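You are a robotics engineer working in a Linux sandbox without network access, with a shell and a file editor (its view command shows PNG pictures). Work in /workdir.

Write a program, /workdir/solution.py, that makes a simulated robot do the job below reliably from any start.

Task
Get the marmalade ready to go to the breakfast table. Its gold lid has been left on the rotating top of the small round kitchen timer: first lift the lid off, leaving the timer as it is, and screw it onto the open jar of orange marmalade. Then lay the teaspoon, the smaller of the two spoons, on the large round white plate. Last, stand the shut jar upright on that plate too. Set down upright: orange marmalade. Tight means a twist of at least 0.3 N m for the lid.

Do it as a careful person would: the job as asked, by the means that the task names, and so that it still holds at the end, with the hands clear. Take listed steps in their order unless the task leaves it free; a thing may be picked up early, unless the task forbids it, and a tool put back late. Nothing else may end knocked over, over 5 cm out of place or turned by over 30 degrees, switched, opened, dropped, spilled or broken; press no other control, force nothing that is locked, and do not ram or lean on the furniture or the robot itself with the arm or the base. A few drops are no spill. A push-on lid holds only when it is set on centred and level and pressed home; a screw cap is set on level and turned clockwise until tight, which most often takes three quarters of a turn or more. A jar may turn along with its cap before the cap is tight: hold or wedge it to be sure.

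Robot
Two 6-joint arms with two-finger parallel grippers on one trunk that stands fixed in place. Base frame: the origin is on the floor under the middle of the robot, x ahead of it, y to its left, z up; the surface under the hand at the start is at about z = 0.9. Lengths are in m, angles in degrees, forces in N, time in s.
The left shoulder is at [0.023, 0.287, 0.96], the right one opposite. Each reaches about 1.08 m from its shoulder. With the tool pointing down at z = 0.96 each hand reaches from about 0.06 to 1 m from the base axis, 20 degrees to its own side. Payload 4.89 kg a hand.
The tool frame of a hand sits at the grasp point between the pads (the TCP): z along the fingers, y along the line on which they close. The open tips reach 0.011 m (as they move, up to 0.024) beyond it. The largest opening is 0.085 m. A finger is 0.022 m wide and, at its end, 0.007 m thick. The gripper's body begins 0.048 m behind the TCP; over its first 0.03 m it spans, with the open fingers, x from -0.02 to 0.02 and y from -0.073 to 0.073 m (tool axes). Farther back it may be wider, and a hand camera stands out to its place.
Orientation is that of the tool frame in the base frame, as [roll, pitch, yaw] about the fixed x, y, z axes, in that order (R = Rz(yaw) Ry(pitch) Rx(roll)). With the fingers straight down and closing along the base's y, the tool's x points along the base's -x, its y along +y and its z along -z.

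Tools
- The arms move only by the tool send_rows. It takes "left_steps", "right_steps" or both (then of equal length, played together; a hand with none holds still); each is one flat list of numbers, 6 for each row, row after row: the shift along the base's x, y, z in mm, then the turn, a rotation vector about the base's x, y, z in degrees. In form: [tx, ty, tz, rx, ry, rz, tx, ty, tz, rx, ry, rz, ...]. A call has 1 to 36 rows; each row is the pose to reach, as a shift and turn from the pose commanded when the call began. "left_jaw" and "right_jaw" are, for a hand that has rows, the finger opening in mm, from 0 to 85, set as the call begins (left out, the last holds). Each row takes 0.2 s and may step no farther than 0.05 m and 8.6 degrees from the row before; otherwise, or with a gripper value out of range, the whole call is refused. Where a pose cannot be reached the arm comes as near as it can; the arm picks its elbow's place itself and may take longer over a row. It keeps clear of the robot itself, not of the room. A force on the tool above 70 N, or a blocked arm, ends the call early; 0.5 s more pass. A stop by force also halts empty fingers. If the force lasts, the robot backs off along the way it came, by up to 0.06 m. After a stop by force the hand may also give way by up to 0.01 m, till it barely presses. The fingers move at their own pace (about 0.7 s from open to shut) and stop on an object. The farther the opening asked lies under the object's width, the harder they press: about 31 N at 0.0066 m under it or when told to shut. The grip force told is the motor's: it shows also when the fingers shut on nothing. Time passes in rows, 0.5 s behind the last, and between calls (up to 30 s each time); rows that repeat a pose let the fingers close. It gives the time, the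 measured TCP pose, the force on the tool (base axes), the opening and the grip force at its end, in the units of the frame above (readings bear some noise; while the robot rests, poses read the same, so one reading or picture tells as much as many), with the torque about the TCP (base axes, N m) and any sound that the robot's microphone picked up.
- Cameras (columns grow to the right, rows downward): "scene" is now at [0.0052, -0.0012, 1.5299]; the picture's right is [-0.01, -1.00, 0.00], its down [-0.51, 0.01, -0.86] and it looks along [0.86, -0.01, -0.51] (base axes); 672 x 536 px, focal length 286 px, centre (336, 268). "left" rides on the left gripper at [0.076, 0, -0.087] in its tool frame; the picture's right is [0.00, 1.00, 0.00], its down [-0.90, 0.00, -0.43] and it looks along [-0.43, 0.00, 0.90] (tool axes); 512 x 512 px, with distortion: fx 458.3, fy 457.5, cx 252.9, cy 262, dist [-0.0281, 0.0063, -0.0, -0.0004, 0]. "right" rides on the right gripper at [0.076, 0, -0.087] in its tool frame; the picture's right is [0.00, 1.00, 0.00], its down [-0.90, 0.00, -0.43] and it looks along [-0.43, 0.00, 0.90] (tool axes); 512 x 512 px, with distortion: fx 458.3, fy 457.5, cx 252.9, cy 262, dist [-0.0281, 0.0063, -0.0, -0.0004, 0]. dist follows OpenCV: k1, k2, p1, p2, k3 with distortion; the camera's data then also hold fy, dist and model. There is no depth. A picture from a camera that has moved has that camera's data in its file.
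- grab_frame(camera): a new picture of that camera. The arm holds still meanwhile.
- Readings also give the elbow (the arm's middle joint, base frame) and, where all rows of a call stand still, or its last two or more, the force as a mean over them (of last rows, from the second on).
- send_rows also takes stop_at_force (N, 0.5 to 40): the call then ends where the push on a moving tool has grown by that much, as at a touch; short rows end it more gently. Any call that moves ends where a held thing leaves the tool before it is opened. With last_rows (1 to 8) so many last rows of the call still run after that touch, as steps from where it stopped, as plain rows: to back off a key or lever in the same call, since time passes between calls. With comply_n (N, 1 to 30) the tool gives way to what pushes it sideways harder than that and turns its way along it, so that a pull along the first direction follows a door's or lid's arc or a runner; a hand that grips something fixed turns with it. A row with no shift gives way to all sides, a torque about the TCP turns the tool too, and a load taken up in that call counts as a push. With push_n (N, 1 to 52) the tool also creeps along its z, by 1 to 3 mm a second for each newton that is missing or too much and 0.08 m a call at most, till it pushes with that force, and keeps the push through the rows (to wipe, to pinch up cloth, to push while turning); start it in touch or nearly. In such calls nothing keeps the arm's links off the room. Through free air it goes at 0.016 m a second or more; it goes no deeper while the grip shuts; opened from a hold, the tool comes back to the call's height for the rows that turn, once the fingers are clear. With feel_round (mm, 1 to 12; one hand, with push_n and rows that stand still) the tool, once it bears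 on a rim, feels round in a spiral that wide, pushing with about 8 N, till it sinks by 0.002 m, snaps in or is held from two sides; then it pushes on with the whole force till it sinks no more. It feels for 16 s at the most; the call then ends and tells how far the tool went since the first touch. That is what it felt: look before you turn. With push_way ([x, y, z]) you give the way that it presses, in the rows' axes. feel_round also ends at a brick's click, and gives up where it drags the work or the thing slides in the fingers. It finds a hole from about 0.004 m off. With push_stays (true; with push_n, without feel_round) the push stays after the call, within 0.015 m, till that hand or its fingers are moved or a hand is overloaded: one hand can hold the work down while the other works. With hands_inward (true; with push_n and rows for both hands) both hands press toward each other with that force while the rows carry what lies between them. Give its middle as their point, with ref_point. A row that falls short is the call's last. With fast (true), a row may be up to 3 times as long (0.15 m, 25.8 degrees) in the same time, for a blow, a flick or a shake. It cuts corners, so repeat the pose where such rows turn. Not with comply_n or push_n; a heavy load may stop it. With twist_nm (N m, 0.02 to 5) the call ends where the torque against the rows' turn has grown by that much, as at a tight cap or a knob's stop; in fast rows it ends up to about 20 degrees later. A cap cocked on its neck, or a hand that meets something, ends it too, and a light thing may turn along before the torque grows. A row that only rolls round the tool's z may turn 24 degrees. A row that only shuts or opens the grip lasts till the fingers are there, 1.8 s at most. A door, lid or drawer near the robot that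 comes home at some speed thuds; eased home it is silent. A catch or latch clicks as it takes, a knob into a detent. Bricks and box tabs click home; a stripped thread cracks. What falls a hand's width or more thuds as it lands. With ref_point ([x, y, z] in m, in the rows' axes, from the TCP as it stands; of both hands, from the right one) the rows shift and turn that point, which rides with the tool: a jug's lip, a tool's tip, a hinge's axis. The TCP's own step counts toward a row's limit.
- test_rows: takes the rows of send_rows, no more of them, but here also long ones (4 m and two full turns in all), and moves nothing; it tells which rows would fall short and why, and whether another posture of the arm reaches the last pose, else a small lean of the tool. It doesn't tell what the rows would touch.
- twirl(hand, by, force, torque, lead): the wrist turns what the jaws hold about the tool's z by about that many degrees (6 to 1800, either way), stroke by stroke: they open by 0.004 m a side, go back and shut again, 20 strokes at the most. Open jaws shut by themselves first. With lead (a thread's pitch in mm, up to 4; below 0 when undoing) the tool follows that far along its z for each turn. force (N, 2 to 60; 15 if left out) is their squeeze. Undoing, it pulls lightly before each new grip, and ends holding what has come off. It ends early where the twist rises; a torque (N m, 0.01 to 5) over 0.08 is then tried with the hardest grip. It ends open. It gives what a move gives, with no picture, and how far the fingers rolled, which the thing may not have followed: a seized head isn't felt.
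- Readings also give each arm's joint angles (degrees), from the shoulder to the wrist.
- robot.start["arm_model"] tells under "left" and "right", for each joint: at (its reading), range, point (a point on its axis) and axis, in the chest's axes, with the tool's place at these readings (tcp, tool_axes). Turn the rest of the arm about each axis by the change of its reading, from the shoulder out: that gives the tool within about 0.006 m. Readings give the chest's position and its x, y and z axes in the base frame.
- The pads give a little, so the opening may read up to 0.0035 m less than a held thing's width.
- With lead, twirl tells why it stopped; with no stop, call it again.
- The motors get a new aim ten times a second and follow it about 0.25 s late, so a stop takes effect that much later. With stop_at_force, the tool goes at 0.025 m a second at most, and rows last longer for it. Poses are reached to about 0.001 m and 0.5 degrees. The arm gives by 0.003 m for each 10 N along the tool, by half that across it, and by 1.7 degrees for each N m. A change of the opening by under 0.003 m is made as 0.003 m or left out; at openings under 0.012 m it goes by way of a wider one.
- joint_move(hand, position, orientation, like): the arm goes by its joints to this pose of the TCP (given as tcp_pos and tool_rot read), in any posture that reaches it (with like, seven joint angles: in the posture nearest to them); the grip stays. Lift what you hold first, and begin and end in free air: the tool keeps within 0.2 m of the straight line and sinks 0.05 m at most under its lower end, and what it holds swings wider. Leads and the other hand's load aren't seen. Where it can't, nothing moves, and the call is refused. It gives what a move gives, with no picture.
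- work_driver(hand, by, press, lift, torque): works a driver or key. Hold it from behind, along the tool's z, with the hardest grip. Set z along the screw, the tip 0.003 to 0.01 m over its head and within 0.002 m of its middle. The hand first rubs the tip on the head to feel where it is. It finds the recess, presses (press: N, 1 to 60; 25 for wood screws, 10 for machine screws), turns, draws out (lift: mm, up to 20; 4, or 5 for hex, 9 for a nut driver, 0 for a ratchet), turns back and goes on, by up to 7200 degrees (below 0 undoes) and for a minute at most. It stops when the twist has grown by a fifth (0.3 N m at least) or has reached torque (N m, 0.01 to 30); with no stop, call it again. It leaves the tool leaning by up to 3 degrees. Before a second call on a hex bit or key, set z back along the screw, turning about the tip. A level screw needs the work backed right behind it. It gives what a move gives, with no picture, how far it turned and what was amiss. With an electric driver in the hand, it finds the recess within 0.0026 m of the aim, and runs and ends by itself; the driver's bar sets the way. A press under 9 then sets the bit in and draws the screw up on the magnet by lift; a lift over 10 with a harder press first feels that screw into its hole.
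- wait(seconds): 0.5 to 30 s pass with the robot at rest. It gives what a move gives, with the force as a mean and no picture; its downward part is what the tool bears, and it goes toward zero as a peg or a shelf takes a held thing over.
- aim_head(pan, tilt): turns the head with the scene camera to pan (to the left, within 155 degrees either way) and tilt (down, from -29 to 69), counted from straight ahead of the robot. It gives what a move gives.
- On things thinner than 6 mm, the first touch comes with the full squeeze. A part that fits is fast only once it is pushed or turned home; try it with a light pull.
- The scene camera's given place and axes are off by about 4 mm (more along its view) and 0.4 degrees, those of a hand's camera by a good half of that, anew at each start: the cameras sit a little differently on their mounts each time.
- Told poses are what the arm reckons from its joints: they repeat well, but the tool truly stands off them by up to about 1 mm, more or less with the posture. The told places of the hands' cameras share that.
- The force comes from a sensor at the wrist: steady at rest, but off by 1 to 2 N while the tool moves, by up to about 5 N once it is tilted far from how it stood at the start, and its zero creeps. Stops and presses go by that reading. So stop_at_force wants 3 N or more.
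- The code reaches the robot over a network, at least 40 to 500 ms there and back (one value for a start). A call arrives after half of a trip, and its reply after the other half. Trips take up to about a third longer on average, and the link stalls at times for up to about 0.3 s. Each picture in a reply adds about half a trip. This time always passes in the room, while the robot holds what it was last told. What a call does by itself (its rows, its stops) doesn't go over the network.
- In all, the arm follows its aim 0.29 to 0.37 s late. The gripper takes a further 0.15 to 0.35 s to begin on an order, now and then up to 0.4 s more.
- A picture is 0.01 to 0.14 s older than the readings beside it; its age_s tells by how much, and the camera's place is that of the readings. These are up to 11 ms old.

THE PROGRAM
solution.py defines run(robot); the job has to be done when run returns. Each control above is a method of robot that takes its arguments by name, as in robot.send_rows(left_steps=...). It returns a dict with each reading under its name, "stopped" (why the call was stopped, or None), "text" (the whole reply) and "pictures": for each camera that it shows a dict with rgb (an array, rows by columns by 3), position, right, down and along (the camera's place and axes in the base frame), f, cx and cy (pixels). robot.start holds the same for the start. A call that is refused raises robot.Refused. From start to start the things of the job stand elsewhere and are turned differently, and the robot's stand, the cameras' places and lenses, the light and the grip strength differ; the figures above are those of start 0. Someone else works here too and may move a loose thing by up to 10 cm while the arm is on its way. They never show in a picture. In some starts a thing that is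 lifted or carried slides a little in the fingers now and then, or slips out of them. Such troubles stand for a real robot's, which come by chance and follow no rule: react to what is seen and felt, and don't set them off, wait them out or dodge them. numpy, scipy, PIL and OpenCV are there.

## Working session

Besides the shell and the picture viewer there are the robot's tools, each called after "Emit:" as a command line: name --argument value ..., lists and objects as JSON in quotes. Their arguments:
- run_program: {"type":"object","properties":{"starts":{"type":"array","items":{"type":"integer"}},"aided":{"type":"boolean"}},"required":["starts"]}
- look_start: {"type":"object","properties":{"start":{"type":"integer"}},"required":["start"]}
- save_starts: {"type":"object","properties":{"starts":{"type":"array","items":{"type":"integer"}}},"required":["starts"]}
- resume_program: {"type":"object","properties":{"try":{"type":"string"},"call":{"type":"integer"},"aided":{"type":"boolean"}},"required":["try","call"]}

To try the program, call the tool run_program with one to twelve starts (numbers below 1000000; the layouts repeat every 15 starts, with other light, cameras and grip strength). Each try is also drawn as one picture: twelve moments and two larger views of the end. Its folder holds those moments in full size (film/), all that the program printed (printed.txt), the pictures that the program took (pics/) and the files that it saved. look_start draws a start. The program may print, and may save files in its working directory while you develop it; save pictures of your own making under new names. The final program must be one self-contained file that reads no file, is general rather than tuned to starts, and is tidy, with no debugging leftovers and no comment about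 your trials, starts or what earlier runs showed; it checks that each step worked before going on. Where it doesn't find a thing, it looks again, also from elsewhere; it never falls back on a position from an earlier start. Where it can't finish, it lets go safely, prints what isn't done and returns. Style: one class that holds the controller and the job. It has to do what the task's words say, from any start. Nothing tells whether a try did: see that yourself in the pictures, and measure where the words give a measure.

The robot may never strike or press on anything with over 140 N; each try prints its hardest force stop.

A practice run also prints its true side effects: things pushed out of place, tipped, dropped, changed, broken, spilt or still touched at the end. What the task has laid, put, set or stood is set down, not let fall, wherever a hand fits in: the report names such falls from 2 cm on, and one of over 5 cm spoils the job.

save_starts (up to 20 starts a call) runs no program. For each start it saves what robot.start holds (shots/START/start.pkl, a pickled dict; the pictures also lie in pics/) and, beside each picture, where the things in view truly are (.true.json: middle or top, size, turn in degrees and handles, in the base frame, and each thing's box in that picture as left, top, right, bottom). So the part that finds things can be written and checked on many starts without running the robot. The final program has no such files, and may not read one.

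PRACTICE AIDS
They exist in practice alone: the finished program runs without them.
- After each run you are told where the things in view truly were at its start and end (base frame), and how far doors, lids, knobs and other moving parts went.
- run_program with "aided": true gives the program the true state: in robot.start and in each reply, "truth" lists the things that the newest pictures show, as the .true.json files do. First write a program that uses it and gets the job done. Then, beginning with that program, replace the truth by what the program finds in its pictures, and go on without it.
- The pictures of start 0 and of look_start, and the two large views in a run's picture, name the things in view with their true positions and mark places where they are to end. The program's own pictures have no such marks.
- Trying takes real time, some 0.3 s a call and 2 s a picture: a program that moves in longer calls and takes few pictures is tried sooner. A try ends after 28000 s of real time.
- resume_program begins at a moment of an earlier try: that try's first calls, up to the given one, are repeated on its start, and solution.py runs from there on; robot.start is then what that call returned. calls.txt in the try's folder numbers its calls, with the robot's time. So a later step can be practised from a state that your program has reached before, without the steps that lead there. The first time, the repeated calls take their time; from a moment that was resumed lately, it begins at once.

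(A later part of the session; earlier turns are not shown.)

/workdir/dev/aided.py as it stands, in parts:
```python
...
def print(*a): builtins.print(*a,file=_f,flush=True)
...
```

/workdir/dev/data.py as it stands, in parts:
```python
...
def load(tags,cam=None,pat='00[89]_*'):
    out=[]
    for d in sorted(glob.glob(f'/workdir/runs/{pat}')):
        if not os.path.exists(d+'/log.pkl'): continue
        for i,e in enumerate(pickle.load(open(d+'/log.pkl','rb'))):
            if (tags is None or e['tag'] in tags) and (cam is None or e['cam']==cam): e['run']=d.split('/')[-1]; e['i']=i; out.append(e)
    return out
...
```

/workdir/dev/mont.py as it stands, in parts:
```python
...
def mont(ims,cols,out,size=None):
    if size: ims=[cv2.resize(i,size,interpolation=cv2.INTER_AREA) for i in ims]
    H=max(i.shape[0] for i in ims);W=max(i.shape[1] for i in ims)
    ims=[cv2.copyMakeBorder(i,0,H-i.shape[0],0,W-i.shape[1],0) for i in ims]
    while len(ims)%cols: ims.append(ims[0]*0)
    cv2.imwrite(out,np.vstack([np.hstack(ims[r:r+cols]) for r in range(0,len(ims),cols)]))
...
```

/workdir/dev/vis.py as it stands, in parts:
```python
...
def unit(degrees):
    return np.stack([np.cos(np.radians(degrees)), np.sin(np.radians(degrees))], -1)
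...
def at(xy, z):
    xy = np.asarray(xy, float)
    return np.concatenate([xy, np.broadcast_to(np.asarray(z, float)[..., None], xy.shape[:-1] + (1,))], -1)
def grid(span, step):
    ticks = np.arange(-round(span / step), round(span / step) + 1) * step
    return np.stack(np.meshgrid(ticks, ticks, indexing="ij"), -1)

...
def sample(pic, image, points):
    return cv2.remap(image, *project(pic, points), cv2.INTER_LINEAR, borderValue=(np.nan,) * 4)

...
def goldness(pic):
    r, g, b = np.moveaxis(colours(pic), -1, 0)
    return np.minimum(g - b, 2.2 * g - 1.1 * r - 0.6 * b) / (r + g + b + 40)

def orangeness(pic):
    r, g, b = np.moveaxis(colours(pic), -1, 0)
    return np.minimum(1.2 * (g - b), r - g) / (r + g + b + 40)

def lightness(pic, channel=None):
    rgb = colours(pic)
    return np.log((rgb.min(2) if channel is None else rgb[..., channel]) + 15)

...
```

```bash
cd /workdir && cat dev/aided.py
```

```text
import numpy as np, cv2, pickle
from scipy.spatial.transform import Rotation as Rot
import builtins
_f=open('trace.txt','w')
def print(*a): builtins.print(*a,file=_f,flush=True)
UP = np.array([0, 0, 1.])
BASE = {'left': np.array([0.06, 0.42]), 'right': np.array([0.06, -0.42])}
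def turn(v): return Rot.from_rotvec(v, degrees=True).as_matrix()
def unit(a): return np.array([np.cos(np.radians(a)), np.sin(np.radians(a))])
def bearing(v): return np.degrees(np.arctan2(v[1], v[0]))
def wrap(a): return (a + 180) % 360 - 180
def down(yaw, lean=0, toward=0):
    return turn(lean*np.r_[unit(toward - 90), 0]) @ turn(yaw*UP) @ np.diag([-1., 1, -1])
def pan_of(h, p, R):
    w = (p - 0.242*R[:, 2])[:2] - BASE[h]
    return bearing(w) + np.sign(BASE[h][1])*np.degrees(np.arcsin(0.133/np.hypot(*w)))
def stretch(h, p, R):
    pan = pan_of(h, p, R); r = np.r_[unit(pan), 0]; n = np.cross(UP, r)
    w = np.cross(R[:, 2], n); w /= np.linalg.norm(w)
    q = p - 0.242*R[:, 2] - 0.1*w - np.r_[BASE[h], 0.96]
    return np.hypot(q @ r, q[2])
class Job:
    def __init__(s, robot):
        s.robot = robot; s.now = {}; s.truth = {}; s.log = []; s.note(robot.start)
        s.aim = {h: s.pose(h) for h in BASE}
    def note(s, r):
        s.now.update(r)
        for x in r.get('truth') or []:
            o = s.truth.get(x['name'])
            if o and x['name'] in ('kitchen timer', 'dinner plate') and np.linalg.norm(np.subtract(o['centre'], x['centre'])) > 0.004: print('MOVED', x['name'], o['centre'], x['centre'])
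            s.truth[x['name']] = x
        return r
    def pose(s, h):
        return np.array(s.now[h+'_tcp_pos']), Rot.from_euler('xyz', s.now[h+'_tool_rot'], degrees=True).as_matrix()
    def send(s, h, rows, jaw=None, **kw):
        a = {h+'_steps': [float(v) for v in np.ravel(rows)]}
        if jaw is not None: a[h+'_jaw'] = jaw
        r = s.note(s.robot.send_rows(**a, **kw))
        p, R = s.aim[h]
        s.aim[h] = (p + np.array(rows[-1][:3])/1000, turn(rows[-1][3:]) @ R)
        if r['stopped'] or 'push_n' in kw: s.aim[h] = s.pose(h)
        if r['stopped'] and 'as much as was asked' not in r['stopped']: print('STOP', s.now['time'], r['stopped'])
        if 'short' in r['text']: print('SHORT', [l for l in r['text'].split('\n') if 'short' in l])
        return r['stopped']
    def move(s, h, p, R=None, jaw=None, step=0.03, **kw):
        p0, R0 = s.aim[h]; R = R0 if R is None else R; p = np.asarray(p, float)
        q = s.now[h+'_joint angles']; rough = np.sign(BASE[h][1])*(q[6] - q[0])
        y0 = bearing(R0[:, 1]) - 90; y0 = rough + wrap(y0 - rough)
        y1 = y0 if R is R0 else wrap(bearing(R[:, 1]) - 90)
        S0 = turn(-y0*UP) @ R0; sw = Rot.from_matrix(turn(-y1*UP) @ R @ S0.T).as_rotvec(degrees=True)
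        n = int(max(1, np.ceil(np.linalg.norm(p - p0)/step), np.ceil((abs(y1 - y0) + np.linalg.norm(sw))/8)))
        way = [(p0 + (p - p0)*t, turn((y0 + (y1 - y0)*t)*UP) @ turn(sw*t) @ S0) for t in list(np.arange(1, n + 1)/n) + [1, 1]]
        chunk = 36 if abs(y1 - y0) + np.linalg.norm(sw) < 170 else 21
        for i in range(0, len(way), chunk):
            a, A = s.aim[h]
            st = s.send(h, [np.r_[(b - a)*1000, Rot.from_matrix(B @ A.T).as_rotvec(degrees=True)] for b, B in way[i:i + chunk]], jaw, **kw)
            if st: return st
    def shift(s, h, d, **kw): return s.move(h, s.aim[h][0] + d, **kw)
    def jaw(s, h, w): s.send(h, [np.zeros(6)], w); return s.now[h+'_grip_width']
    def snap(s, cam, tag):
        r = s.note(s.robot.grab_frame(camera=cam))
        s.log.append(dict(tag=tag, cam=cam, pic=r['pictures'][cam], now={k: v for k, v in s.now.items() if k not in ('pictures', 'truth', 'arm_model', 'text')}, truth=dict(s.truth), seen=[x['name'] for x in r['truth']]))
    def xy(s, n): return np.array(s.truth[n]['centre'][:2])
    def tell(s, tag, h, n):
        t = s.truth[n]; p, R = s.pose(h)
        print(tag, 't', s.now['time'], 'tcp', p, 'rel', np.round(1000*(t['centre'] - p)), 'yaw', t['yaw'], 'tilt', t['tilt'], 'w', s.now[h+'_grip_width'], 'F', s.now[h+'_contact_force'])
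    def hover(s, h, n, z, yaw, tag):
        for k in range(3):
            c = s.xy(n); s.move(h, np.r_[c + np.random.uniform(-.004, .004, 2), z], down(yaw)); s.snap(h, tag)
            if np.linalg.norm(c - s.xy(n)) < 0.004: break
            print('MOVED', n, c, s.xy(n), tag)
    def park(s, h): s.move(h, [0.42, np.sign(BASE[h][1])*0.36, 1.15], down(0), jaw=85)
    def lid(s):
        J = 'orange marmalade jar'
        for yaw in (-90, 0, 90): s.hover('left', J, 1.08, yaw, f'jar{yaw}')
        s.hover('left', J, 1.10, 0, 'jarwatch')
        for k in range(3):
            c = s.xy(J); g = np.r_[c, 0.938]; hd = 90
            for _ in range(8): R = down(hd - 180, 77, hd); hd = 0.5*hd + 0.5*(pan_of('right', g, R) + 91)
            g -= 0.001*R[:, 2]; pre = g - 0.075*R[:, 2]
            s.move('right', np.r_[pre[:2], 1.06], R); s.move('right', pre, R); s.snap('right', 'jarpre'); s.snap('left', 'jarpre')
            if np.linalg.norm(c - s.xy(J)) < 0.004: break
            print('MOVED jar at pre', c, s.xy(J))
        s.move('right', g, R, step=0.01, stop_at_force=5); s.snap('left', 'jarat'); s.jaw('right', 0); s.tell('hold', 'right', J)
        s.hover('left', J, 1.08, 0, 'jarheld')
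        for k in range(3):
            s.hover('left', 'lid', 1.05, 0, 'lid0'); s.hover('left', 'lid', 1.04, 90, 'lid90')
            c = s.xy('lid'); z = s.truth['lid']['centre'][2] + 0.016
            s.move('left', np.r_[c, z + 0.025], jaw=76); s.move('left', np.r_[c, z], step=0.005, stop_at_force=4); s.snap('left', 'lidat'); s.tell('lidat', 'left', 'lid')
            s.jaw('left', 0); s.snap('left', 'lidgrip'); s.tell('lidgrip', 'left', 'lid')
            s.move('left', np.r_[c, 1.045], step=0.02); s.snap('left', 'lidup'); s.tell('lidup', 'left', 'lid')
            s.move('left', np.r_[s.xy(J), 1.045], down(90)); s.snap('left', 'lidover'); s.tell('lidover', 'left', 'lid')
            if s.now['left_grip_width'] > 0.05: break
            s.snap('scene', 'lost'); s.jaw('left', 85)
        off = s.xy('lid') - s.pose('left')[0][:2]
        s.move('left', np.r_[s.xy(J) - off, 1.031]); s.snap('right', 'lidabove')
        s.shift('left', -0.025*UP, step=0.002, stop_at_force=5); s.snap('right', 'lidon'); s.tell('lidon', 'left', 'lid')
        s.jaw('left', 76); s.move('left', np.r_[s.xy(J), 1.08], down(90)); s.snap('left', 'lidloose'); s.tell('loose', 'left', 'lid')
        q = s.now['left_joint angles']; s.move('left', np.r_[s.xy(J), 1.04], down(90 + 168 - q[6]))
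        s.move('left', np.r_[s.xy(J), 1.018], step=0.01); s.jaw('left', 0); y0 = s.truth['lid']['yaw']; tot = 0; ms = []
        while tot < 335:
            m = s.now['left_moment'][2]
            if m > 0.5: break
            d = 60 if tot < 180 else 15 if m < 0.15 else 4
            n = int(np.ceil(d/7.5))
            s.send('left', [[0, 0, 0, 0, 0, -d*(i + 1)/n] for i in range(n)], push_n=6); tot += d; ms.append((tot, s.now['left_moment'][2]))
        print('turn', ms, s.now['left_tcp_pos']); s.snap('right', 'tight'); s.tell('tight', 'left', 'lid'); s.tell('tight', 'right', J)
        s.jaw('left', 80); s.shift('left', 0.065*UP); s.jaw('right', 85); s.shift('right', -0.075*R[:, 2]); s.shift('right', 0.11*UP)
        s.park('right'); s.move('left', np.r_[s.xy(J), 1.08], down(0)); s.snap('left', 'shut'); s.park('left')
    def look_down(s, h, c, z, tag):
        t = bearing(c - BASE[h]); R = down(t, 8, t)
        eye = np.r_[c - (z - 0.9)*np.tan(np.radians(26))*unit(t), z]
        s.move(h, eye - R @ [0.076, 0, -0.087], R, jaw=85); s.snap(h, tag)
    def spoon(s):
        T = 'teaspoon'; P = 'dinner plate'; J = 'orange marmalade jar'
        s.snap('scene', 'scene2')
        s.look_down('right', s.xy(P), 1.27, 'plate')
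        s.look_down('right', s.xy(T) + np.random.uniform(-.05, .05, 2), 1.25, 'survey')
        if np.linalg.norm(s.xy(T) - s.xy(J)) < 0.11: print('jar in the way'); return
        for k in range(3):
            c = s.xy(T); a = s.truth[T]['yaw']; yaw = wrap(a + 180); flip = abs(yaw) > 125
            if flip: yaw = wrap(yaw + 180)
            g = c - 0.008*unit(a)
            s.move('right', np.r_[g, 1.06], down(yaw)); s.snap('right', 'sphover')
            if np.linalg.norm(c - s.xy(T)) > 0.004: print('MOVED spoon', c, s.xy(T)); continue
            s.move('right', np.r_[g, 0.99], jaw=30); s.snap('right', 'splow')
            if np.linalg.norm(c - s.xy(T)) > 0.004: print('MOVED spoon low', c, s.xy(T)); s.shift('right', 0.07*UP); continue
            s.move('right', np.r_[g, 0.932]); s.shift('right', -0.016*UP, step=0.002, stop_at_force=4); s.shift('right', 0.0015*UP)
            s.snap('right', 'spat'); s.tell('spat', 'right', T); s.jaw('right', 0)
            s.move('right', np.r_[g, 0.97]); s.snap('right', 'spup'); s.tell('spup', 'right', T)
            pl = s.xy(P); u = bearing(BASE['right'] - pl) + 20; ny = min((wrap(u + 90), wrap(u - 90)), key=lambda y: abs(y - yaw) + 1000*(abs(y) > 130))
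            tgt = pl + 0.046*unit(u) + (-0.008 if flip else 0.008)*unit(ny)
            for lean in range(0, 30, 2):
                R = down(ny, lean, bearing(tgt - BASE['right']))
                if stretch('right', np.r_[tgt, 0.97], R) < 0.80: break
            s.move('right', np.r_[tgt, 0.97], R); s.snap('right', 'spover'); s.tell(f'spover lean {lean}', 'right', T)
            if s.now['right_grip_width'] > 0.003: break
            s.snap('scene', 'lost'); s.shift('right', 0.09*UP)
        s.move('right', np.r_[tgt, 0.95]); s.shift('right', -0.03*UP, step=0.002, stop_at_force=3); s.snap('right', 'spdown'); s.tell('spdown', 'right', T)
        s.jaw('right', 24); s.shift('right', -0.06*R[:, 2]); s.look_down('right', s.xy(P), 1.27, 'platespoon'); print(s.truth[T]['centre'], s.xy(T) - s.xy(P))
    def jar(s):
        T = 'teaspoon'; P = 'dinner plate'; J = 'orange marmalade jar'
        s.park('right'); s.look_down('left', s.xy(P), 1.27, 'platespoon')
        d = s.xy(P) - s.xy(T); tgt = s.xy(P) + 0.022*d/np.linalg.norm(d)
        for k in range(3):
            s.hover('left', J, 1.08, 0, 'shut'); c = s.xy(J)
            t = bearing(c - BASE['left']); R = down(t, 22, t); g = np.r_[c, 0.966]
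            s.move('left', g - 0.11*R[:, 2], R, jaw=85); s.snap('left', 'jarlean')
            s.move('left', g - 0.06*R[:, 2]); s.move('left', g, step=0.005, stop_at_force=4); s.snap('left', 'jardeep'); s.tell('jardeep', 'left', J)
            s.jaw('left', 0); s.shift('left', 0.036*UP, step=0.015); s.snap('left', 'jarup'); s.tell('jarup', 'left', J)
            t = bearing(tgt - BASE['left']); R = down(t, 22, t)
            s.move('left', np.r_[tgt, 1.002], R, step=0.02); s.snap('left', 'jarover'); s.snap('scene', 'jarover'); s.tell('jarover', 'left', J)
            if s.now['left_grip_width'] > 0.06: break
            s.shift('left', 0.08*UP); s.snap('scene', 'lost')
        s.shift('left', -0.045*UP, step=0.002, stop_at_force=7); s.snap('left', 'jardown'); s.tell('jardown', 'left', J)
        s.jaw('left', 85); s.shift('left', -0.08*R[:, 2], step=0.02); s.look_down('left', s.xy(P), 1.27, 'final'); s.park('left'); s.snap('scene', 'final')
def run(robot):
    s = Job(robot)
    try:
        s.note(robot.aim_head(pan=0, tilt=42)); s.park('left'); s.park('right'); s.snap('scene', 'scene')
        s.lid(); s.spoon(); s.jar()
    finally:
        pickle.dump(s.log, open('log.pkl', 'wb'))
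```

```bash
cd /workdir && cat dev/vis.py dev/data.py dev/t2.py dev/mont.py
```

```text
import cv2
import numpy as np
from scipy import ndimage
from scipy.spatial.transform import Rotation

COUNTER = 0.9
JAR_RADIUS, JAR_HEIGHT, SHUT_HEIGHT = 0.036, 0.103, 0.1065
LID_RADIUS, LID_HEIGHT = 0.0304, 0.014
TIMER_HEIGHT = 0.057
PLATE_RADIUS, PLATE_HEIGHT, WELL_RADIUS, WELL_FLOOR = 0.134, 0.025, 0.073, 0.006
SPOON_LENGTH = 0.14
UP = np.array([0.0, 0.0, 1.0])

def unit(degrees):
    return np.stack([np.cos(np.radians(degrees)), np.sin(np.radians(degrees))], -1)
def bearing(vector):
    return float(np.degrees(np.arctan2(vector[1], vector[0])))
def wrap(degrees):
    return (degrees + 180) % 360 - 180
def at(xy, z):
    xy = np.asarray(xy, float)
    return np.concatenate([xy, np.broadcast_to(np.asarray(z, float)[..., None], xy.shape[:-1] + (1,))], -1)
def grid(span, step):
    ticks = np.arange(-round(span / step), round(span / step) + 1) * step
    return np.stack(np.meshgrid(ticks, ticks, indexing="ij"), -1)

def project(pic, points):
    rays = (points - pic["position"]).astype(np.float32)
    x, y, depth = np.moveaxis(rays @ np.float32([pic["right"], pic["down"], pic["along"]]).T, -1, 0)
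    depth = np.maximum(depth, 1e-3)
    x, y = x / depth, y / depth
    k1, k2, p1, p2, k3 = np.float32(pic.get("dist", np.zeros(5)))
    r = np.minimum(x * x + y * y, 2)
    x, y = x * k + 2 * p1 * x * y + p2 * (r + 2 * x * x), y * k + p1 * (r + 2 * y * y) + 2 * p2 * x * y
    return np.float32(pic["f"] * x + pic["cx"]), np.float32(pic.get("fy", pic["f"]) * y + pic["cy"])

def sample(pic, image, points):
    return cv2.remap(image, *project(pic, points), cv2.INTER_LINEAR, borderValue=(np.nan,) * 4)

def blur(image, sigma):
    return cv2.GaussianBlur(image, (0, 0), sigma)

def colours(pic, sigma=0.8):
    return blur(np.float32(pic["rgb"]), sigma)

def goldness(pic):
    r, g, b = np.moveaxis(colours(pic), -1, 0)
    return np.minimum(g - b, 2.2 * g - 1.1 * r - 0.6 * b) / (r + g + b + 40)

def orangeness(pic):
    r, g, b = np.moveaxis(colours(pic), -1, 0)
    return np.minimum(1.2 * (g - b), r - g) / (r + g + b + 40)

def lightness(pic, channel=None):
    rgb = colours(pic)
    return np.log((rgb.min(2) if channel is None else rgb[..., channel]) + 15)

def edginess(pic):
    log = np.log(colours(pic) + 20)
    return np.sqrt((cv2.Sobel(log, -1, 1, 0) ** 2 + cv2.Sobel(log, -1, 0, 1) ** 2).sum(2))

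def fit_arcs(pic, arcs, guess, span, fine=0.0002, depth=0.008):
    """arcs: (image, radius, height, first angle, last angle); angle 0 points away from the camera."""
    centre = np.asarray(guess, float)
    step, deep = span / 12, np.linspace(-depth, depth, 3 if depth else 1)
    while True:
        step = max(step, fine)
        ray = centre - pic["position"]
        tries = centre + at(grid(span, step), 0).reshape(-1, 1, 3) + deep[:, None] * ray / -ray[2]
        tries = tries.reshape(-1, 1, 3)
        gap = max(step, 3 * fine)
        parts = []
        for image, radius, height, first, last in arcs:
            ways = unit(bearing(ray) + np.arange(first, last + 1, 4))
            inside, outside = (sample(pic, image, tries + at((radius + side) * ways, height)) for side in (-gap, gap))
            parts.append(np.nan_to_num(np.tanh(inside - outside)))
        scores = np.hstack(parts).mean(1)
        centre = tries[scores.argmax(), 0]
        if step <= fine:
            return centre, float(scores.max())
        span, step, depth = 2.5 * step, step / 2.5, depth * 0.7
        deep = np.linspace(-depth, depth, 9 if depth else 1)

PM=dict(a=0.0247,b=0.0247,bz=-0.0205,c=0.0275,cz=-0.001)
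PL=dict(a=0.0295,az=-0.002,b=0.0304,bz=-0.014)
def fit_mouth(pic, guess, span=0.015):
    red, edges = lightness(pic, 0) / 0.6, np.minimum(blur(edginess(pic), 1.0), 1.2) / 0.6
    arcs = [(red, PM['a'], -0.0005, 112, 248), (red, PM['b'], PM['bz'], -60, 60),
            (edges, PM['c'], PM['cz'], -76, 76)]
    return fit_arcs(pic, arcs, guess, span)

def fit_lid(pic, guess, span=0.015):
    gold = np.clip(goldness(pic), -0.08, 0.16) / 0.1
    arcs = [(gold, PL['a'], PL['az'], -92, 92), (gold, PL['b'], PL['bz'], 116, 244)]
    return fit_arcs(pic, arcs, guess, span)

def fit_plate(pic, guess, span=0.04):
    return fit_arcs(pic, [(lightness(pic) / 0.4, PLATE_RADIUS, 0, 0, 359)], guess, span, fine=0.0008, depth=0)

def on_level(pic, point, z):
    ray = point - pic["position"]
    return pic["position"] + ray * (z - pic["position"][2]) / ray[2]
import pickle,glob,numpy as np,cv2,sys,os
sys.path.insert(0,'/workdir/dev')
from mont import mont
def load(tags,cam=None,pat='00[89]_*'):
    out=[]
    for d in sorted(glob.glob(f'/workdir/runs/{pat}')):
        if not os.path.exists(d+'/log.pkl'): continue
        for i,e in enumerate(pickle.load(open(d+'/log.pkl','rb'))):
            if (tags is None or e['tag'] in tags) and (cam is None or e['cam']==cam): e['run']=d.split('/')[-1]; e['i']=i; out.append(e)
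    return out
def project(pic, pts):
    d=np.asarray(pts,float)-pic['position']; z=np.maximum(d@pic['along'],1e-3); x=d@pic['right']/z; y=d@pic['down']/z
    if 'dist' in pic:
        k1,k2,p1,p2,k3=pic['dist']; r=np.minimum(x*x+y*y,2); k=1+r*(k1+r*(k2+r*k3))
        x,y=x*k+2*p1*x*y+p2*(r+2*x*x),y*k+p1*(r+2*y*y)+2*p2*x*y
    return np.stack([pic['f']*x+pic['cx'],pic.get('fy',pic['f'])*y+pic['cy']],-1)
import sys,time; sys.path.insert(0,'/workdir/dev')
from data import load
from vis import *
import vis
from collections import defaultdict
D=load(['jar-90','jar0','jar90','jarheld','jarwatch','jarat','lid0','lid90','lidloose','shut','lidat','lidgrip','lidup','lidover'],'left')
def ev(kind,show=False):
    rng=np.random.default_rng(0); R=defaultdict(list)
    for e in D:
        pic=e['pic']; n='orange marmalade jar' if e['tag'].startswith('jar') else 'lid'
        if kind and (n=='lid')!=(kind=='lid'): continue
        t=e['truth'][n]; c=np.r_[t['centre'][:2],t['foot_top_z'][1] if n!='lid' else t['centre'][2]+0.007]
        if e['tag']=='shut':
            t=e['truth']['orange marmalade jar']; c=np.r_[t['centre'][:2],1.0065]
            if t['tilt']>3 or t['centre'][2]<0.94: continue
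        g=c+np.r_[rng.uniform(-.01,.01,2),0]
        p,s=fit_mouth(pic,g) if n!='lid' else fit_lid(pic,g)
        a=e['now']['left_tool_rot'][2]-180; err=(on_level(pic,p,c[2])-c)[:2]*1000
        R[e['run']].append((e['tag'],err@unit(a),err@unit(a+90),(p-c)[2]*1000,s))
    A=[np.array([x[1:] for x in v]) for v in R.values()]
    if show:
        for k,v in R.items(): print(k[9:],' '.join(f"{t[3:5] if t!='shut' else 'sh'}:{x:.1f},{y:.1f},{z:.0f}" for t,x,y,z,s in v[:14]))
    return np.vstack(A).mean(0).round(3), np.vstack([a-a.mean(0) for a in A]).std(0).round(2), np.vstack(A)[:,3].min().round(2)
if __name__=='__main__':
  for kind,P,steps in (('jar',PM,dict(a=3e-4,b=3e-4,bz=7e-4,c=3e-4)),('lid',PL,dict(a=3e-4,az=7e-4,bz=7e-4))):
    best=ev(kind); print(kind,best)
    for it in range(2):
      for k,d in steps.items():
        for sg in (1,-1):
            while True:
                P[k]+=sg*d; r=ev(kind)
                if r[0][3]>best[0][3]+0.001: best=r
                else: P[k]-=sg*d; break
    print(P,best)
  ev(None,True)
import sys,pickle,cv2,numpy as np
def mont(ims,cols,out,size=None):
    if size: ims=[cv2.resize(i,size,interpolation=cv2.INTER_AREA) for i in ims]
    H=max(i.shape[0] for i in ims);W=max(i.shape[1] for i in ims)
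    ims=[cv2.copyMakeBorder(i,0,H-i.shape[0],0,W-i.shape[1],0) for i in ims]
    while len(ims)%cols: ims.append(ims[0]*0)
    cv2.imwrite(out,np.vstack([np.hstack(ims[r:r+cols]) for r in range(0,len(ims),cols)]))
if __name__=='__main__':
    L=pickle.load(open(sys.argv[1]+'/log.pkl','rb'))
    pat=sys.argv[2].split(',') if len(sys.argv)>2 else ['']
    ims=[]
    for i,e in enumerate(L):
        if any(p in e['cam']+':'+e['tag'] for p in pat):
            im=e['pic']['rgb'][:,:,::-1].copy(); cv2.putText(im,f"{i} {e['tag']}",(5,20),0,0.7,(0,255,0),2); ims.append(im)
    sz=int(sys.argv[4]) if len(sys.argv)>4 else 400
    mont(ims,int(sys.argv[3]) if len(sys.argv)>3 else 4,'/tmp/m.png',(sz,sz))
```

```bash
cd /workdir && python3 - <<'E'
import sys; sys.path.insert(0,'dev')
from data import *
D=load(['scene'])
ims=[e['pic']['rgb'][90:400,120:560,::-1].copy() for e in D]
for i,e in zip(ims,D): cv2.putText(i,e['run'][9:],(5,20),0,0.7,(0,255,0),2)
mont(ims[:12],3,'/tmp/m.png')
print(D[0]['truth'].keys())
for k,v in D[0]['truth'].items(): print(k,v)
E
```

```text
dict_keys(['orange marmalade jar', 'teaspoon', 'dinner plate', 'kitchen timer', 'lid', 'dial', 'mug', 'tumbler'])
orange marmalade jar {'name': 'orange marmalade jar', 'centre': [0.596, 0.056, 0.951], 'size': [0.072, 0.072, 0.103], 'yaw': -51.0, 'tilt': 0, 'foot_top_z': [0.9, 1.003]}
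teaspoon {'name': 'teaspoon', 'centre': [0.609, -0.226, 0.907], 'size': [0.14, 0.029, 0.014], 'yaw': -115.0, 'tilt': 0, 'foot_top_z': [0.9, 0.914], 'handles': [[0.617, -0.208, 0.907]]}
dinner plate {'name': 'dinner plate', 'centre': [0.807, 0.04, 0.912], 'size': [0.27, 0.266, 0.025], 'yaw': 90.0, 'tilt': 0, 'foot_top_z': [0.9, 0.925]}
kitchen timer {'name': 'kitchen timer', 'centre': [0.659, 0.302, 0.917], 'size': [0.062, 0.062, 0.034], 'yaw': -100.0, 'tilt': 0, 'foot_top_z': [0.9, 0.934]}
lid {'name': 'lid', 'centre': [0.659, 0.302, 0.964], 'size': [0.061, 0.061, 0.014], 'yaw': -100.0, 'tilt': 0, 'foot_top_z': [0.957, 0.971]}
dial {'name': 'dial', 'centre': [0.659, 0.302, 0.948], 'moves': 'turns', 'axis': [0.0, 0.0, -1.0], 'pivot': [0.659, 0.302, 0.939], 'now': 0.0, 'shut_open': [0.0, 355.0]}
mug {'name': 'mug', 'centre': [0.79, -0.27, 0.947], 'size': [0.116, 0.078, 0.095], 'yaw': -125.0, 'tilt': 0, 'foot_top_z': [0.9, 0.995], 'handles': [[0.759, -0.314, 0.955]]}
tumbler {'name': 'tumbler', 'centre': [0.65, -0.47, 0.946], 'size': [0.08, 0.078, 0.092], 'yaw': -90.0, 'tilt': 0, 'foot_top_z': [0.9, 0.992]}
```

View /tmp/m.png

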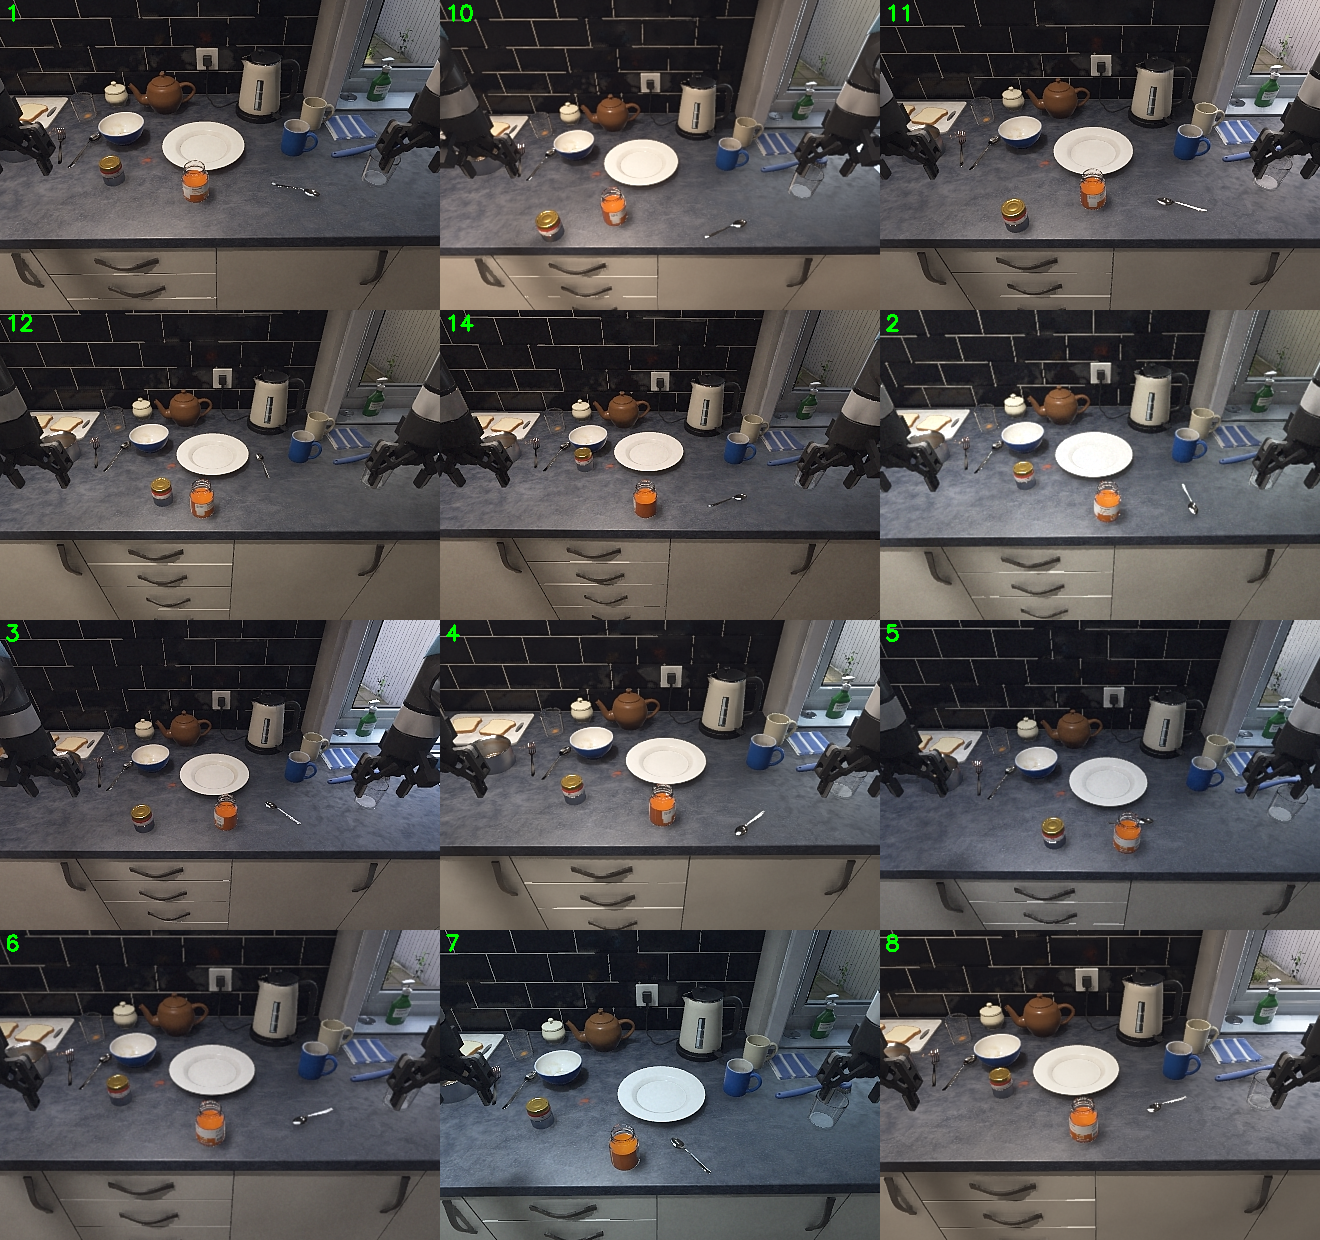

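```bash
cd /workdir && cat >> dev/vis.py <<'E'

def peaks(scores, apart, count):
    tops = np.argwhere(scores == ndimage.maximum_filter(scores, apart))
    return [tuple(top) for top in tops[np.argsort(-scores[tuple(tops.T)])[:count]]]

def find_discs(pic, image, radius, z, middle=(0.7, 0.0), span=0.5, count=3):
    step = min(radius / 8, 0.005)
    places = np.asarray(middle) + grid(span, step)
    flat = sample(pic, image, at(places, z))
    seen = np.float32(np.isfinite(flat))
    reach = np.linalg.norm(grid(1.45 * radius, step), axis=-1) / radius
    def mean(mask):
        kernel = np.float32(mask) / mask.sum()
        return cv2.filter2D(np.nan_to_num(flat), -1, kernel) / np.maximum(cv2.filter2D(seen, -1, kernel), 0.6)
    scores = mean(reach < 0.95) - mean((reach > 1.1) & (reach < 1.45))
    return [(places[top], float(scores[top])) for top in peaks(scores, 13, count)]
E
cat > dev/t4.py <<'E'
import sys,time,pickle,json,glob; sys.path.insert(0,'/workdir/dev')
from data import load
from vis import *
D=[(e['run'],e['pic'],e['truth']) for e in load(['scene'])]
for k in range(20):
    st=pickle.load(open(f'/workdir/shots/{k}/start.pkl','rb'))
    t=json.load(open(glob.glob(f'/workdir/shots/{k}/pics/*scene.true.json')[0]))
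    t=t if isinstance(t,list) else t.get('things')
    D.append((f'shot{k}',st['pictures']['scene'],{x['name']:x for x in t}))
for n,pic,T in D:
    out=n
    for name,im,r,z in (('dinner plate',lightness(pic),0.134,0.92),('orange marmalade jar',orangeness(pic),0.034,0.95),('lid',np.clip(goldness(pic),-0.05,0.2),0.03,0.968)):
        c=find_discs(pic,im,r,z)
        if name in T:
            out+=f" | {np.round(1000*(c[0][0]-T[name]['centre'][:2]))} {c[0][1]:.2f} {c[1][1]:.2f}"
        else: out+=' | none'
    print(out)
E
python3 dev/t4.py
```

```text
008_start1 | [33. 10.] 1.00 0.58 | [27.  4.] 0.17 0.09 | [11.  6.] 0.13 0.04
009_start10 | [20.  0.] 0.99 0.57 | [14. -1.] 0.16 0.09 | [ 5. -7.] 0.14 0.04
009_start11 | [15. 10.] 1.03 0.55 | [12.  4.] 0.17 0.09 | [-3.  0.] 0.15 0.04
009_start12 | [23. -1.] 1.05 0.61 | [13. -1.] 0.18 0.08 | [ 2. -2.] 0.14 0.04
009_start14 | [19.  9.] 1.05 0.65 | [12.  5.] 0.17 0.09 | [2. 2.] 0.13 0.04
009_start2 | [10.  5.] 0.96 0.67 | [ 5. -2.] 0.18 0.09 | [-13.  -6.] 0.15 0.03
009_start3 | [15.  5.] 1.05 0.52 | [13. -1.] 0.16 0.09 | [ 2. -2.] 0.13 0.04
009_start4 | [20. 15.] 1.02 0.67 | [12. 10.] 0.17 0.09 | [-1. 13.] 0.15 0.03
009_start5 | [15.  5.] 1.11 0.60 | [12. -1.] 0.19 0.09 | [ 1. -1.] 0.16 0.04
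009_start6 | [10. 10.] 1.11 0.68 | [9. 5.] 0.19 0.09 | [-8.  1.] 0.15 0.03
009_start7 | [28.  2.] 1.02 0.69 | [16.  2.] 0.19 0.09 | [5. 2.] 0.15 0.05
009_start8 | [ 5. 10.] 1.02 0.64 | [4. 5.] 0.18 0.09 | [-11.  -0.] 0.13 0.04
009_start9 | [12. -7.] 1.01 0.54 | [10. -4.] 0.18 0.08 | [ -6. -11.] 0.14 0.04
shot0 | [ 0. 10.] 0.94 0.51 | [2. 0.] 0.16 0.08 | [-9.  2.] 0.13 0.04
shot1 | [38. 10.] 0.98 0.56 | [27.  4.] 0.17 0.09 | [15.  6.] 0.12 0.04
shot2 | [10.  5.] 0.99 0.53 | [ 9. -6.] 0.18 0.08 | [-13.  -6.] 0.14 0.04
shot3 | [15.  0.] 1.05 0.45 | [13. -1.] 0.16 0.10 | [ 2. -2.] 0.14 0.04
shot4 | [20. 15.] 1.01 0.68 | [12.  6.] 0.17 0.09 | [-1.  9.] 0.14 0.04
shot5 | [15.  5.] 1.12 0.51 | [12. -1.] 0.20 0.10 | [ 1. -1.] 0.16 0.04
shot6 | [10. 10.] 1.11 0.47 | [9. 5.] 0.19 0.09 | [-8.  1.] 0.14 0.03
shot7 | [28.  2.] 1.02 0.69 | [16.  2.] 0.19 0.09 | [5. 2.] 0.16 0.05
shot8 | [ 5. 10.] 1.00 0.60 | [4. 1.] 0.19 0.09 | [-11.  -0.] 0.13 0.03
shot9 | [12. -7.] 1.02 0.52 | [10. -4.] 0.18 0.09 | [ -6. -11.] 0.14 0.04
shot10 | [20.  0.] 1.00 0.57 | [14. -1.] 0.16 0.09 | [ 5. -7.] 0.13 0.04
shot11 | [15. 10.] 1.02 0.51 | [12.  4.] 0.17 0.10 | [-3.  4.] 0.14 0.04
shot12 | [23. -1.] 1.02 0.61 | [13. -5.] 0.18 0.08 | [-2. -5.] 0.14 0.04
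shot13 | [10. 10.] 1.05 0.47 | [7. 2.] 0.20 0.10 | [-6. -0.] 0.16 0.04
shot14 | [19.  9.] 1.04 0.63 | [12.  5.] 0.18 0.10 | [5. 5.] 0.14 0.03
shot15 | [40. 10.] 1.02 0.55 | [32.  4.] 0.17 0.09 | [17.  9.] 0.14 0.04
shot16 | [18.  5.] 1.05 0.54 | [15.  4.] 0.17 0.09 | [-0.  2.] 0.14 0.03
shot17 | [10. 15.] 1.04 0.63 | [5. 7.] 0.21 0.09 | [-9.  5.] 0.15 0.03
shot18 | [10. 10.] 1.01 0.50 | [ 9. -1.] 0.19 0.10 | [-9.  1.] 0.14 0.04
shot19 | [20.  5.] 1.04 0.49 | [17.  2.] 0.17 0.09 | [2. 5.] 0.13 0.03
```

```bash
cd /workdir && python3 - <<'E'
import sys; sys.path.insert(0,'dev')
from data import *
ims=[]
for run in ('009_start2','009_start7','009_start12','009_start10'):
    D=load(['plate','survey','sphover','splow','spover'],'right',run)[:5]
    for e in D:
        i=e['pic']['rgb'][:,:,::-1].copy(); cv2.putText(i,e['run'][9:]+' '+e['tag'],(5,25),0,0.9,(0,255,0),2); ims.append(i)
mont(ims,5,'/tmp/m.png',(330,330))
E
```

```text
(no output)
```

View /tmp/m.png

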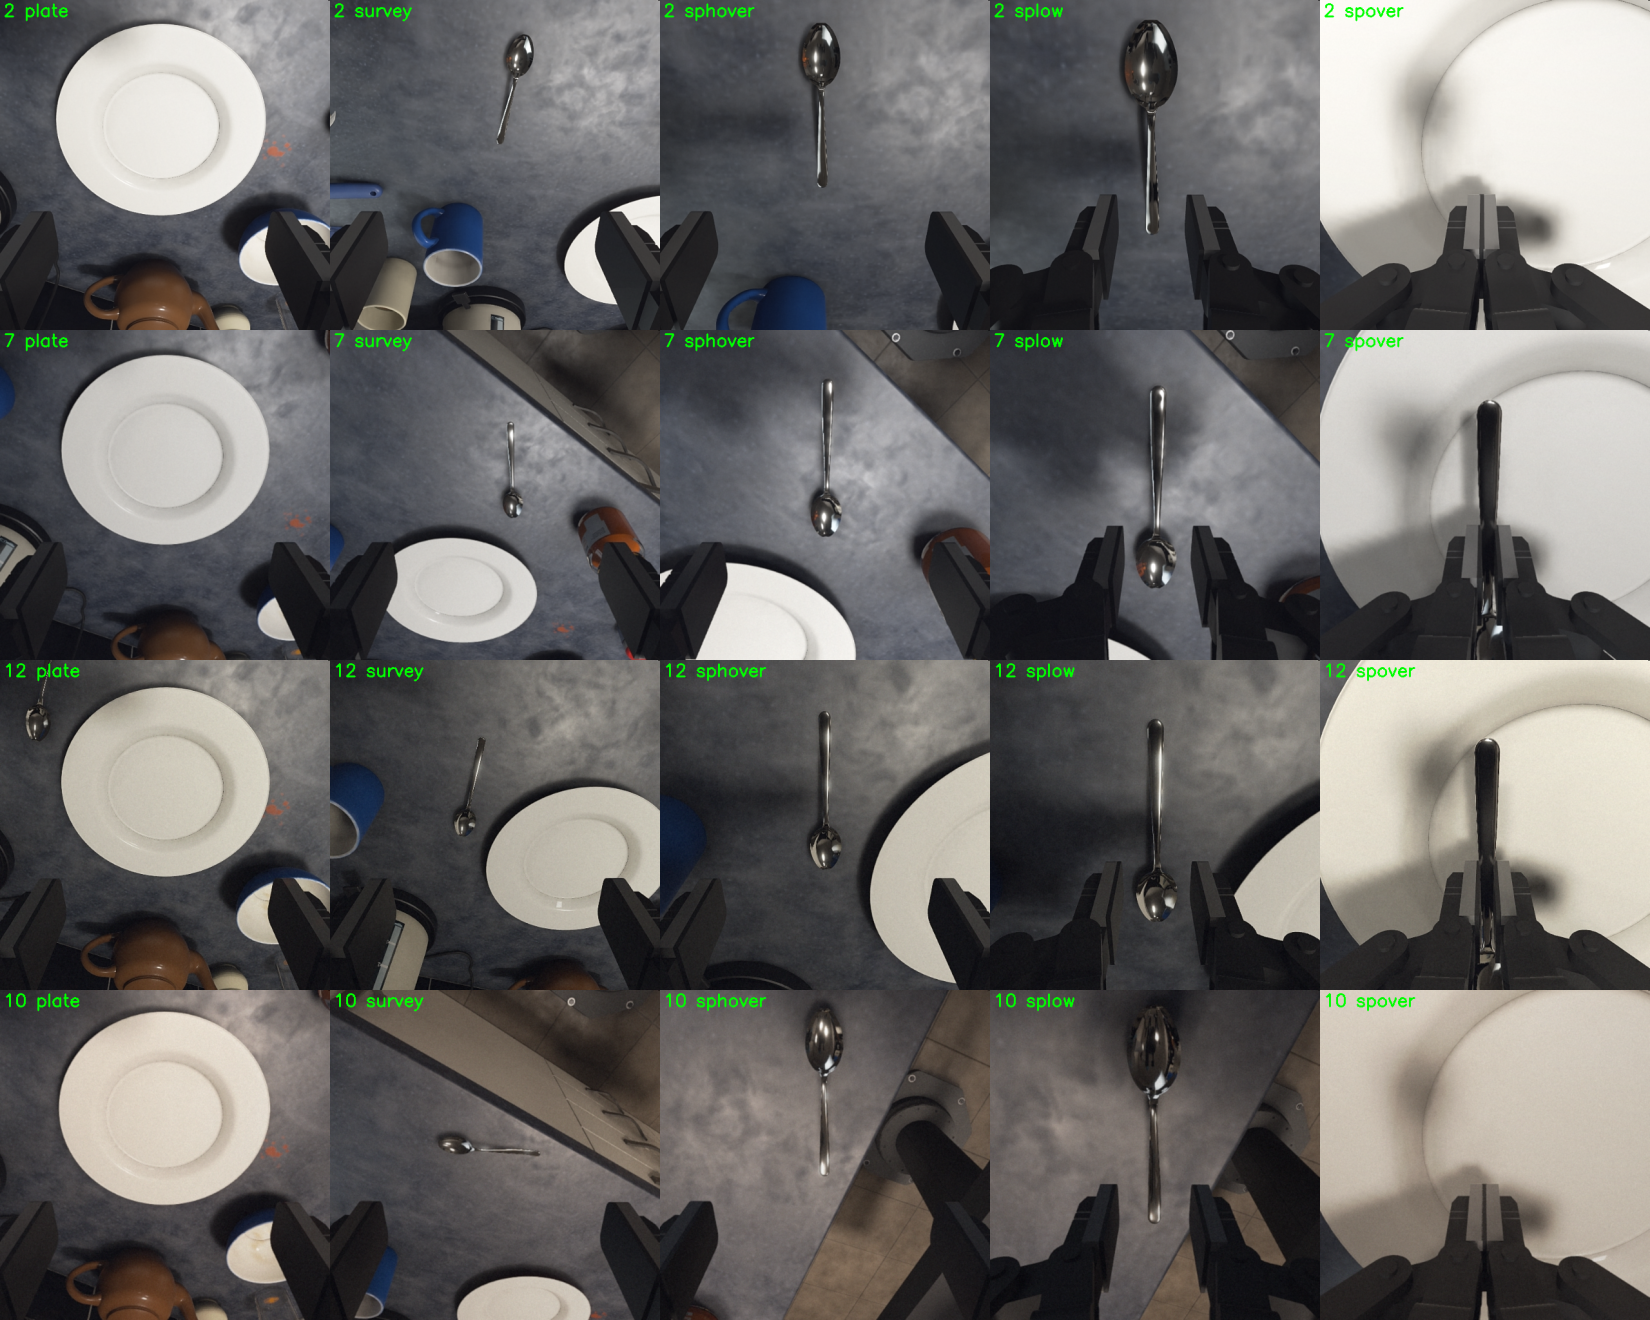

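```bash
cd /workdir && for r in 009_start2 009_start10 009_start14 008_start1; do echo $r; grep -E "^sp|STOP|MOVED" runs/$r/trace.txt | cut -c1-220; done; tail -12 runs/009_start2/printed.txt
```

```text
009_start2
spat t 146.7 tcp [ 0.64   -0.2754  0.9248] rel [ -7. -85. -18.] yaw -164.0 tilt 13 w 0.0296 F [0.7, -0.6, 1.1]
spup t 150.8 tcp [ 0.6396 -0.2753  0.97  ] rel [ -7. -85. -63.] yaw -164.0 tilt 13 w 0.0 F [0.3, -0.5, -0.9]
spover lean 0 t 154.9 tcp [ 0.8255 -0.0298  0.9695] rel [-192. -330.  -62.] yaw -164.0 tilt 13 w 0.0 F [0.5, -0.7, -0.4]
spat t 169.4 tcp [ 0.6392 -0.3583  0.9247] rel [ -6.  -2. -18.] yaw -164.0 tilt 13 w 0.03 F [-0.1, -0.5, -0.2]
spup t 173.4 tcp [ 0.6411 -0.3578  0.9699] rel [ -6.  -1. -18.] yaw -166.0 tilt 13 w 0.0068 F [-0.1, -0.3, -0.7]
spover lean 0 t 177.8 tcp [ 0.8259 -0.0297  0.9691] rel [ -5.   5. -17.] yaw 137.0 tilt 13 w 0.0068 F [0.9, -0.6, -0.4]
spdown t 183.0 tcp [ 0.8259 -0.029   0.9332] rel [ -5.   5. -18.] yaw 136.0 tilt 15 w 0.0068 F [0.2, 0.2, 0.9]
009_start10
spat t 126.3 tcp [ 0.4465 -0.1888  0.9242] rel [ 13. -90. -17.] yaw -71.0 tilt 18 w 0.0304 F [0.5, 0.0, -0.3]
spup t 129.4 tcp [ 0.4474 -0.1885  0.9702] rel [ 12. -91. -63.] yaw -71.0 tilt 18 w 0.0 F [-0.7, -0.1, -0.8]
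spover lean 0 t 134.7 tcp [0.7304 0.0179 0.9698] rel [-271. -297.  -63.] yaw -71.0 tilt 18 w 0.0 F [0.0, -0.5, -0.4]
spat t 149.3 tcp [ 0.4568 -0.2716  0.9243] rel [  2.  -7. -17.] yaw -71.0 tilt 18 w 0.03 F [0.7, -0.1, -1.1]
spup t 152.7 tcp [ 0.4567 -0.2708  0.9702] rel [  3.  -6. -17.] yaw -70.0 tilt 14 w 0.0068 F [1.0, -0.1, -1.2]
spover lean 0 t 157.9 tcp [0.7298 0.0183 0.9693] rel [ -6.   4. -17.] yaw 146.0 tilt 14 w 0.0068 F [0.6, -0.4, -1.4]
spdown t 162.6 tcp [0.7302 0.0187 0.9312] rel [ -6.   4. -17.] yaw 147.0 tilt 14 w 0.0068 F [0.4, 0.2, 0.5]
009_start14
spat t 132.2 tcp [ 0.5972 -0.2377  0.9355] rel [ 15.   4. -28.] yaw -73.0 tilt 9 w 0.0304 F [0.7, -0.7, 2.2]
spup t 135.8 tcp [ 0.6082 -0.2272  0.9685] rel [ -9. -11. -62.] yaw -71.0 tilt 18 w 0.0 F [-0.2, -0.7, -1.2]
MOVED dinner plate [0.876, 0.026, 0.912] [0.948, 0.033, 0.912]
spover lean 6 t 141.3 tcp [ 0.8497 -0.0143  0.9682] rel [-251. -224.  -61.] yaw -71.0 tilt 18 w 0.0 F [0.1, -0.9, -0.9]
spat t 156.9 tcp [ 0.595  -0.2307  0.9249] rel [  4.  -7. -18.] yaw -71.0 tilt 18 w 0.0299 F [0.0, -0.3, -1.0]
spup t 160.4 tcp [ 0.5959 -0.2305  0.9699] rel [  3.  -7. -18.] yaw -69.0 tilt 18 w 0.0073 F [-0.2, -0.4, -1.5]
STOP 162.2 stopped in row 4 (right hand): the held thing left the tool; the commanded pose is now the measured one
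spover lean 20 t 162.2 tcp [ 0.6495 -0.1937  0.9701] rel [-32. -20. -63.] yaw -83.0 tilt 5 w 0.0 F [-0.1, -0.3, -1.1]
spat t 174.4 tcp [ 0.6163 -0.2058  0.9247] rel [  1.  -8. -18.] yaw -83.0 tilt 5 w 0.0299 F [0.4, -0.2, -0.7]
spup t 177.8 tcp [ 0.6159 -0.2059  0.9698] rel [  1.  -8. -18.] yaw -83.0 tilt 5 w 0.0073 F [0.4, -0.3, -1.5]
spover lean 20 t 183.3 tcp [ 0.9217 -0.0062  0.9698] rel [ -1.   8. -18.] yaw 136.0 tilt 16 w 0.0073 F [0.2, -0.7, -0.7]
spdown t 188.2 tcp [ 0.9219 -0.0063  0.9327] rel [ -1.   8. -17.] yaw 136.0 tilt 16 w 0.0073 F [0.2, -0.6, 1.3]
008_start1grep: runs/008_start1/trace.txt: No such file or directory
```

```bash
cd /workdir && cat > dev/t5.py <<'E'
import sys; sys.path.insert(0,'/workdir/dev')
from data import load,mont
from vis import *
ims=[]
for e in load(['sphover','platespoon'],'right'):
    t=e['truth']['teaspoon']; c=np.array(t['centre']); a=t['yaw']
    v,u=np.meshgrid(np.arange(-.03,.03,.0004),np.arange(-.09,.09,.0004),indexing='ij')
    P=at(c[:2]+u[...,None]*unit(a)-v[...,None]*unit(a+90),c[2])
    im=sample(e['pic'],np.float32(e['pic']['rgb']),P); im=np.uint8(np.nan_to_num(im))[...,::-1].copy()
    for x in np.arange(-.07,.071,.01): cv2.line(im,(int((x+.09)/.0004),0),(int((x+.09)/.0004),6),(0,255,0))
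    cv2.putText(im,f"{e['run'][9:]} {e['tag'][:3]} t{t['tilt']}",(5,140),0,0.5,(0,255,0),1); ims.append(im)
mont(ims[:30],3,'/tmp/m.png')
E
python3 dev/t5.py
```

```text
(no output)
```

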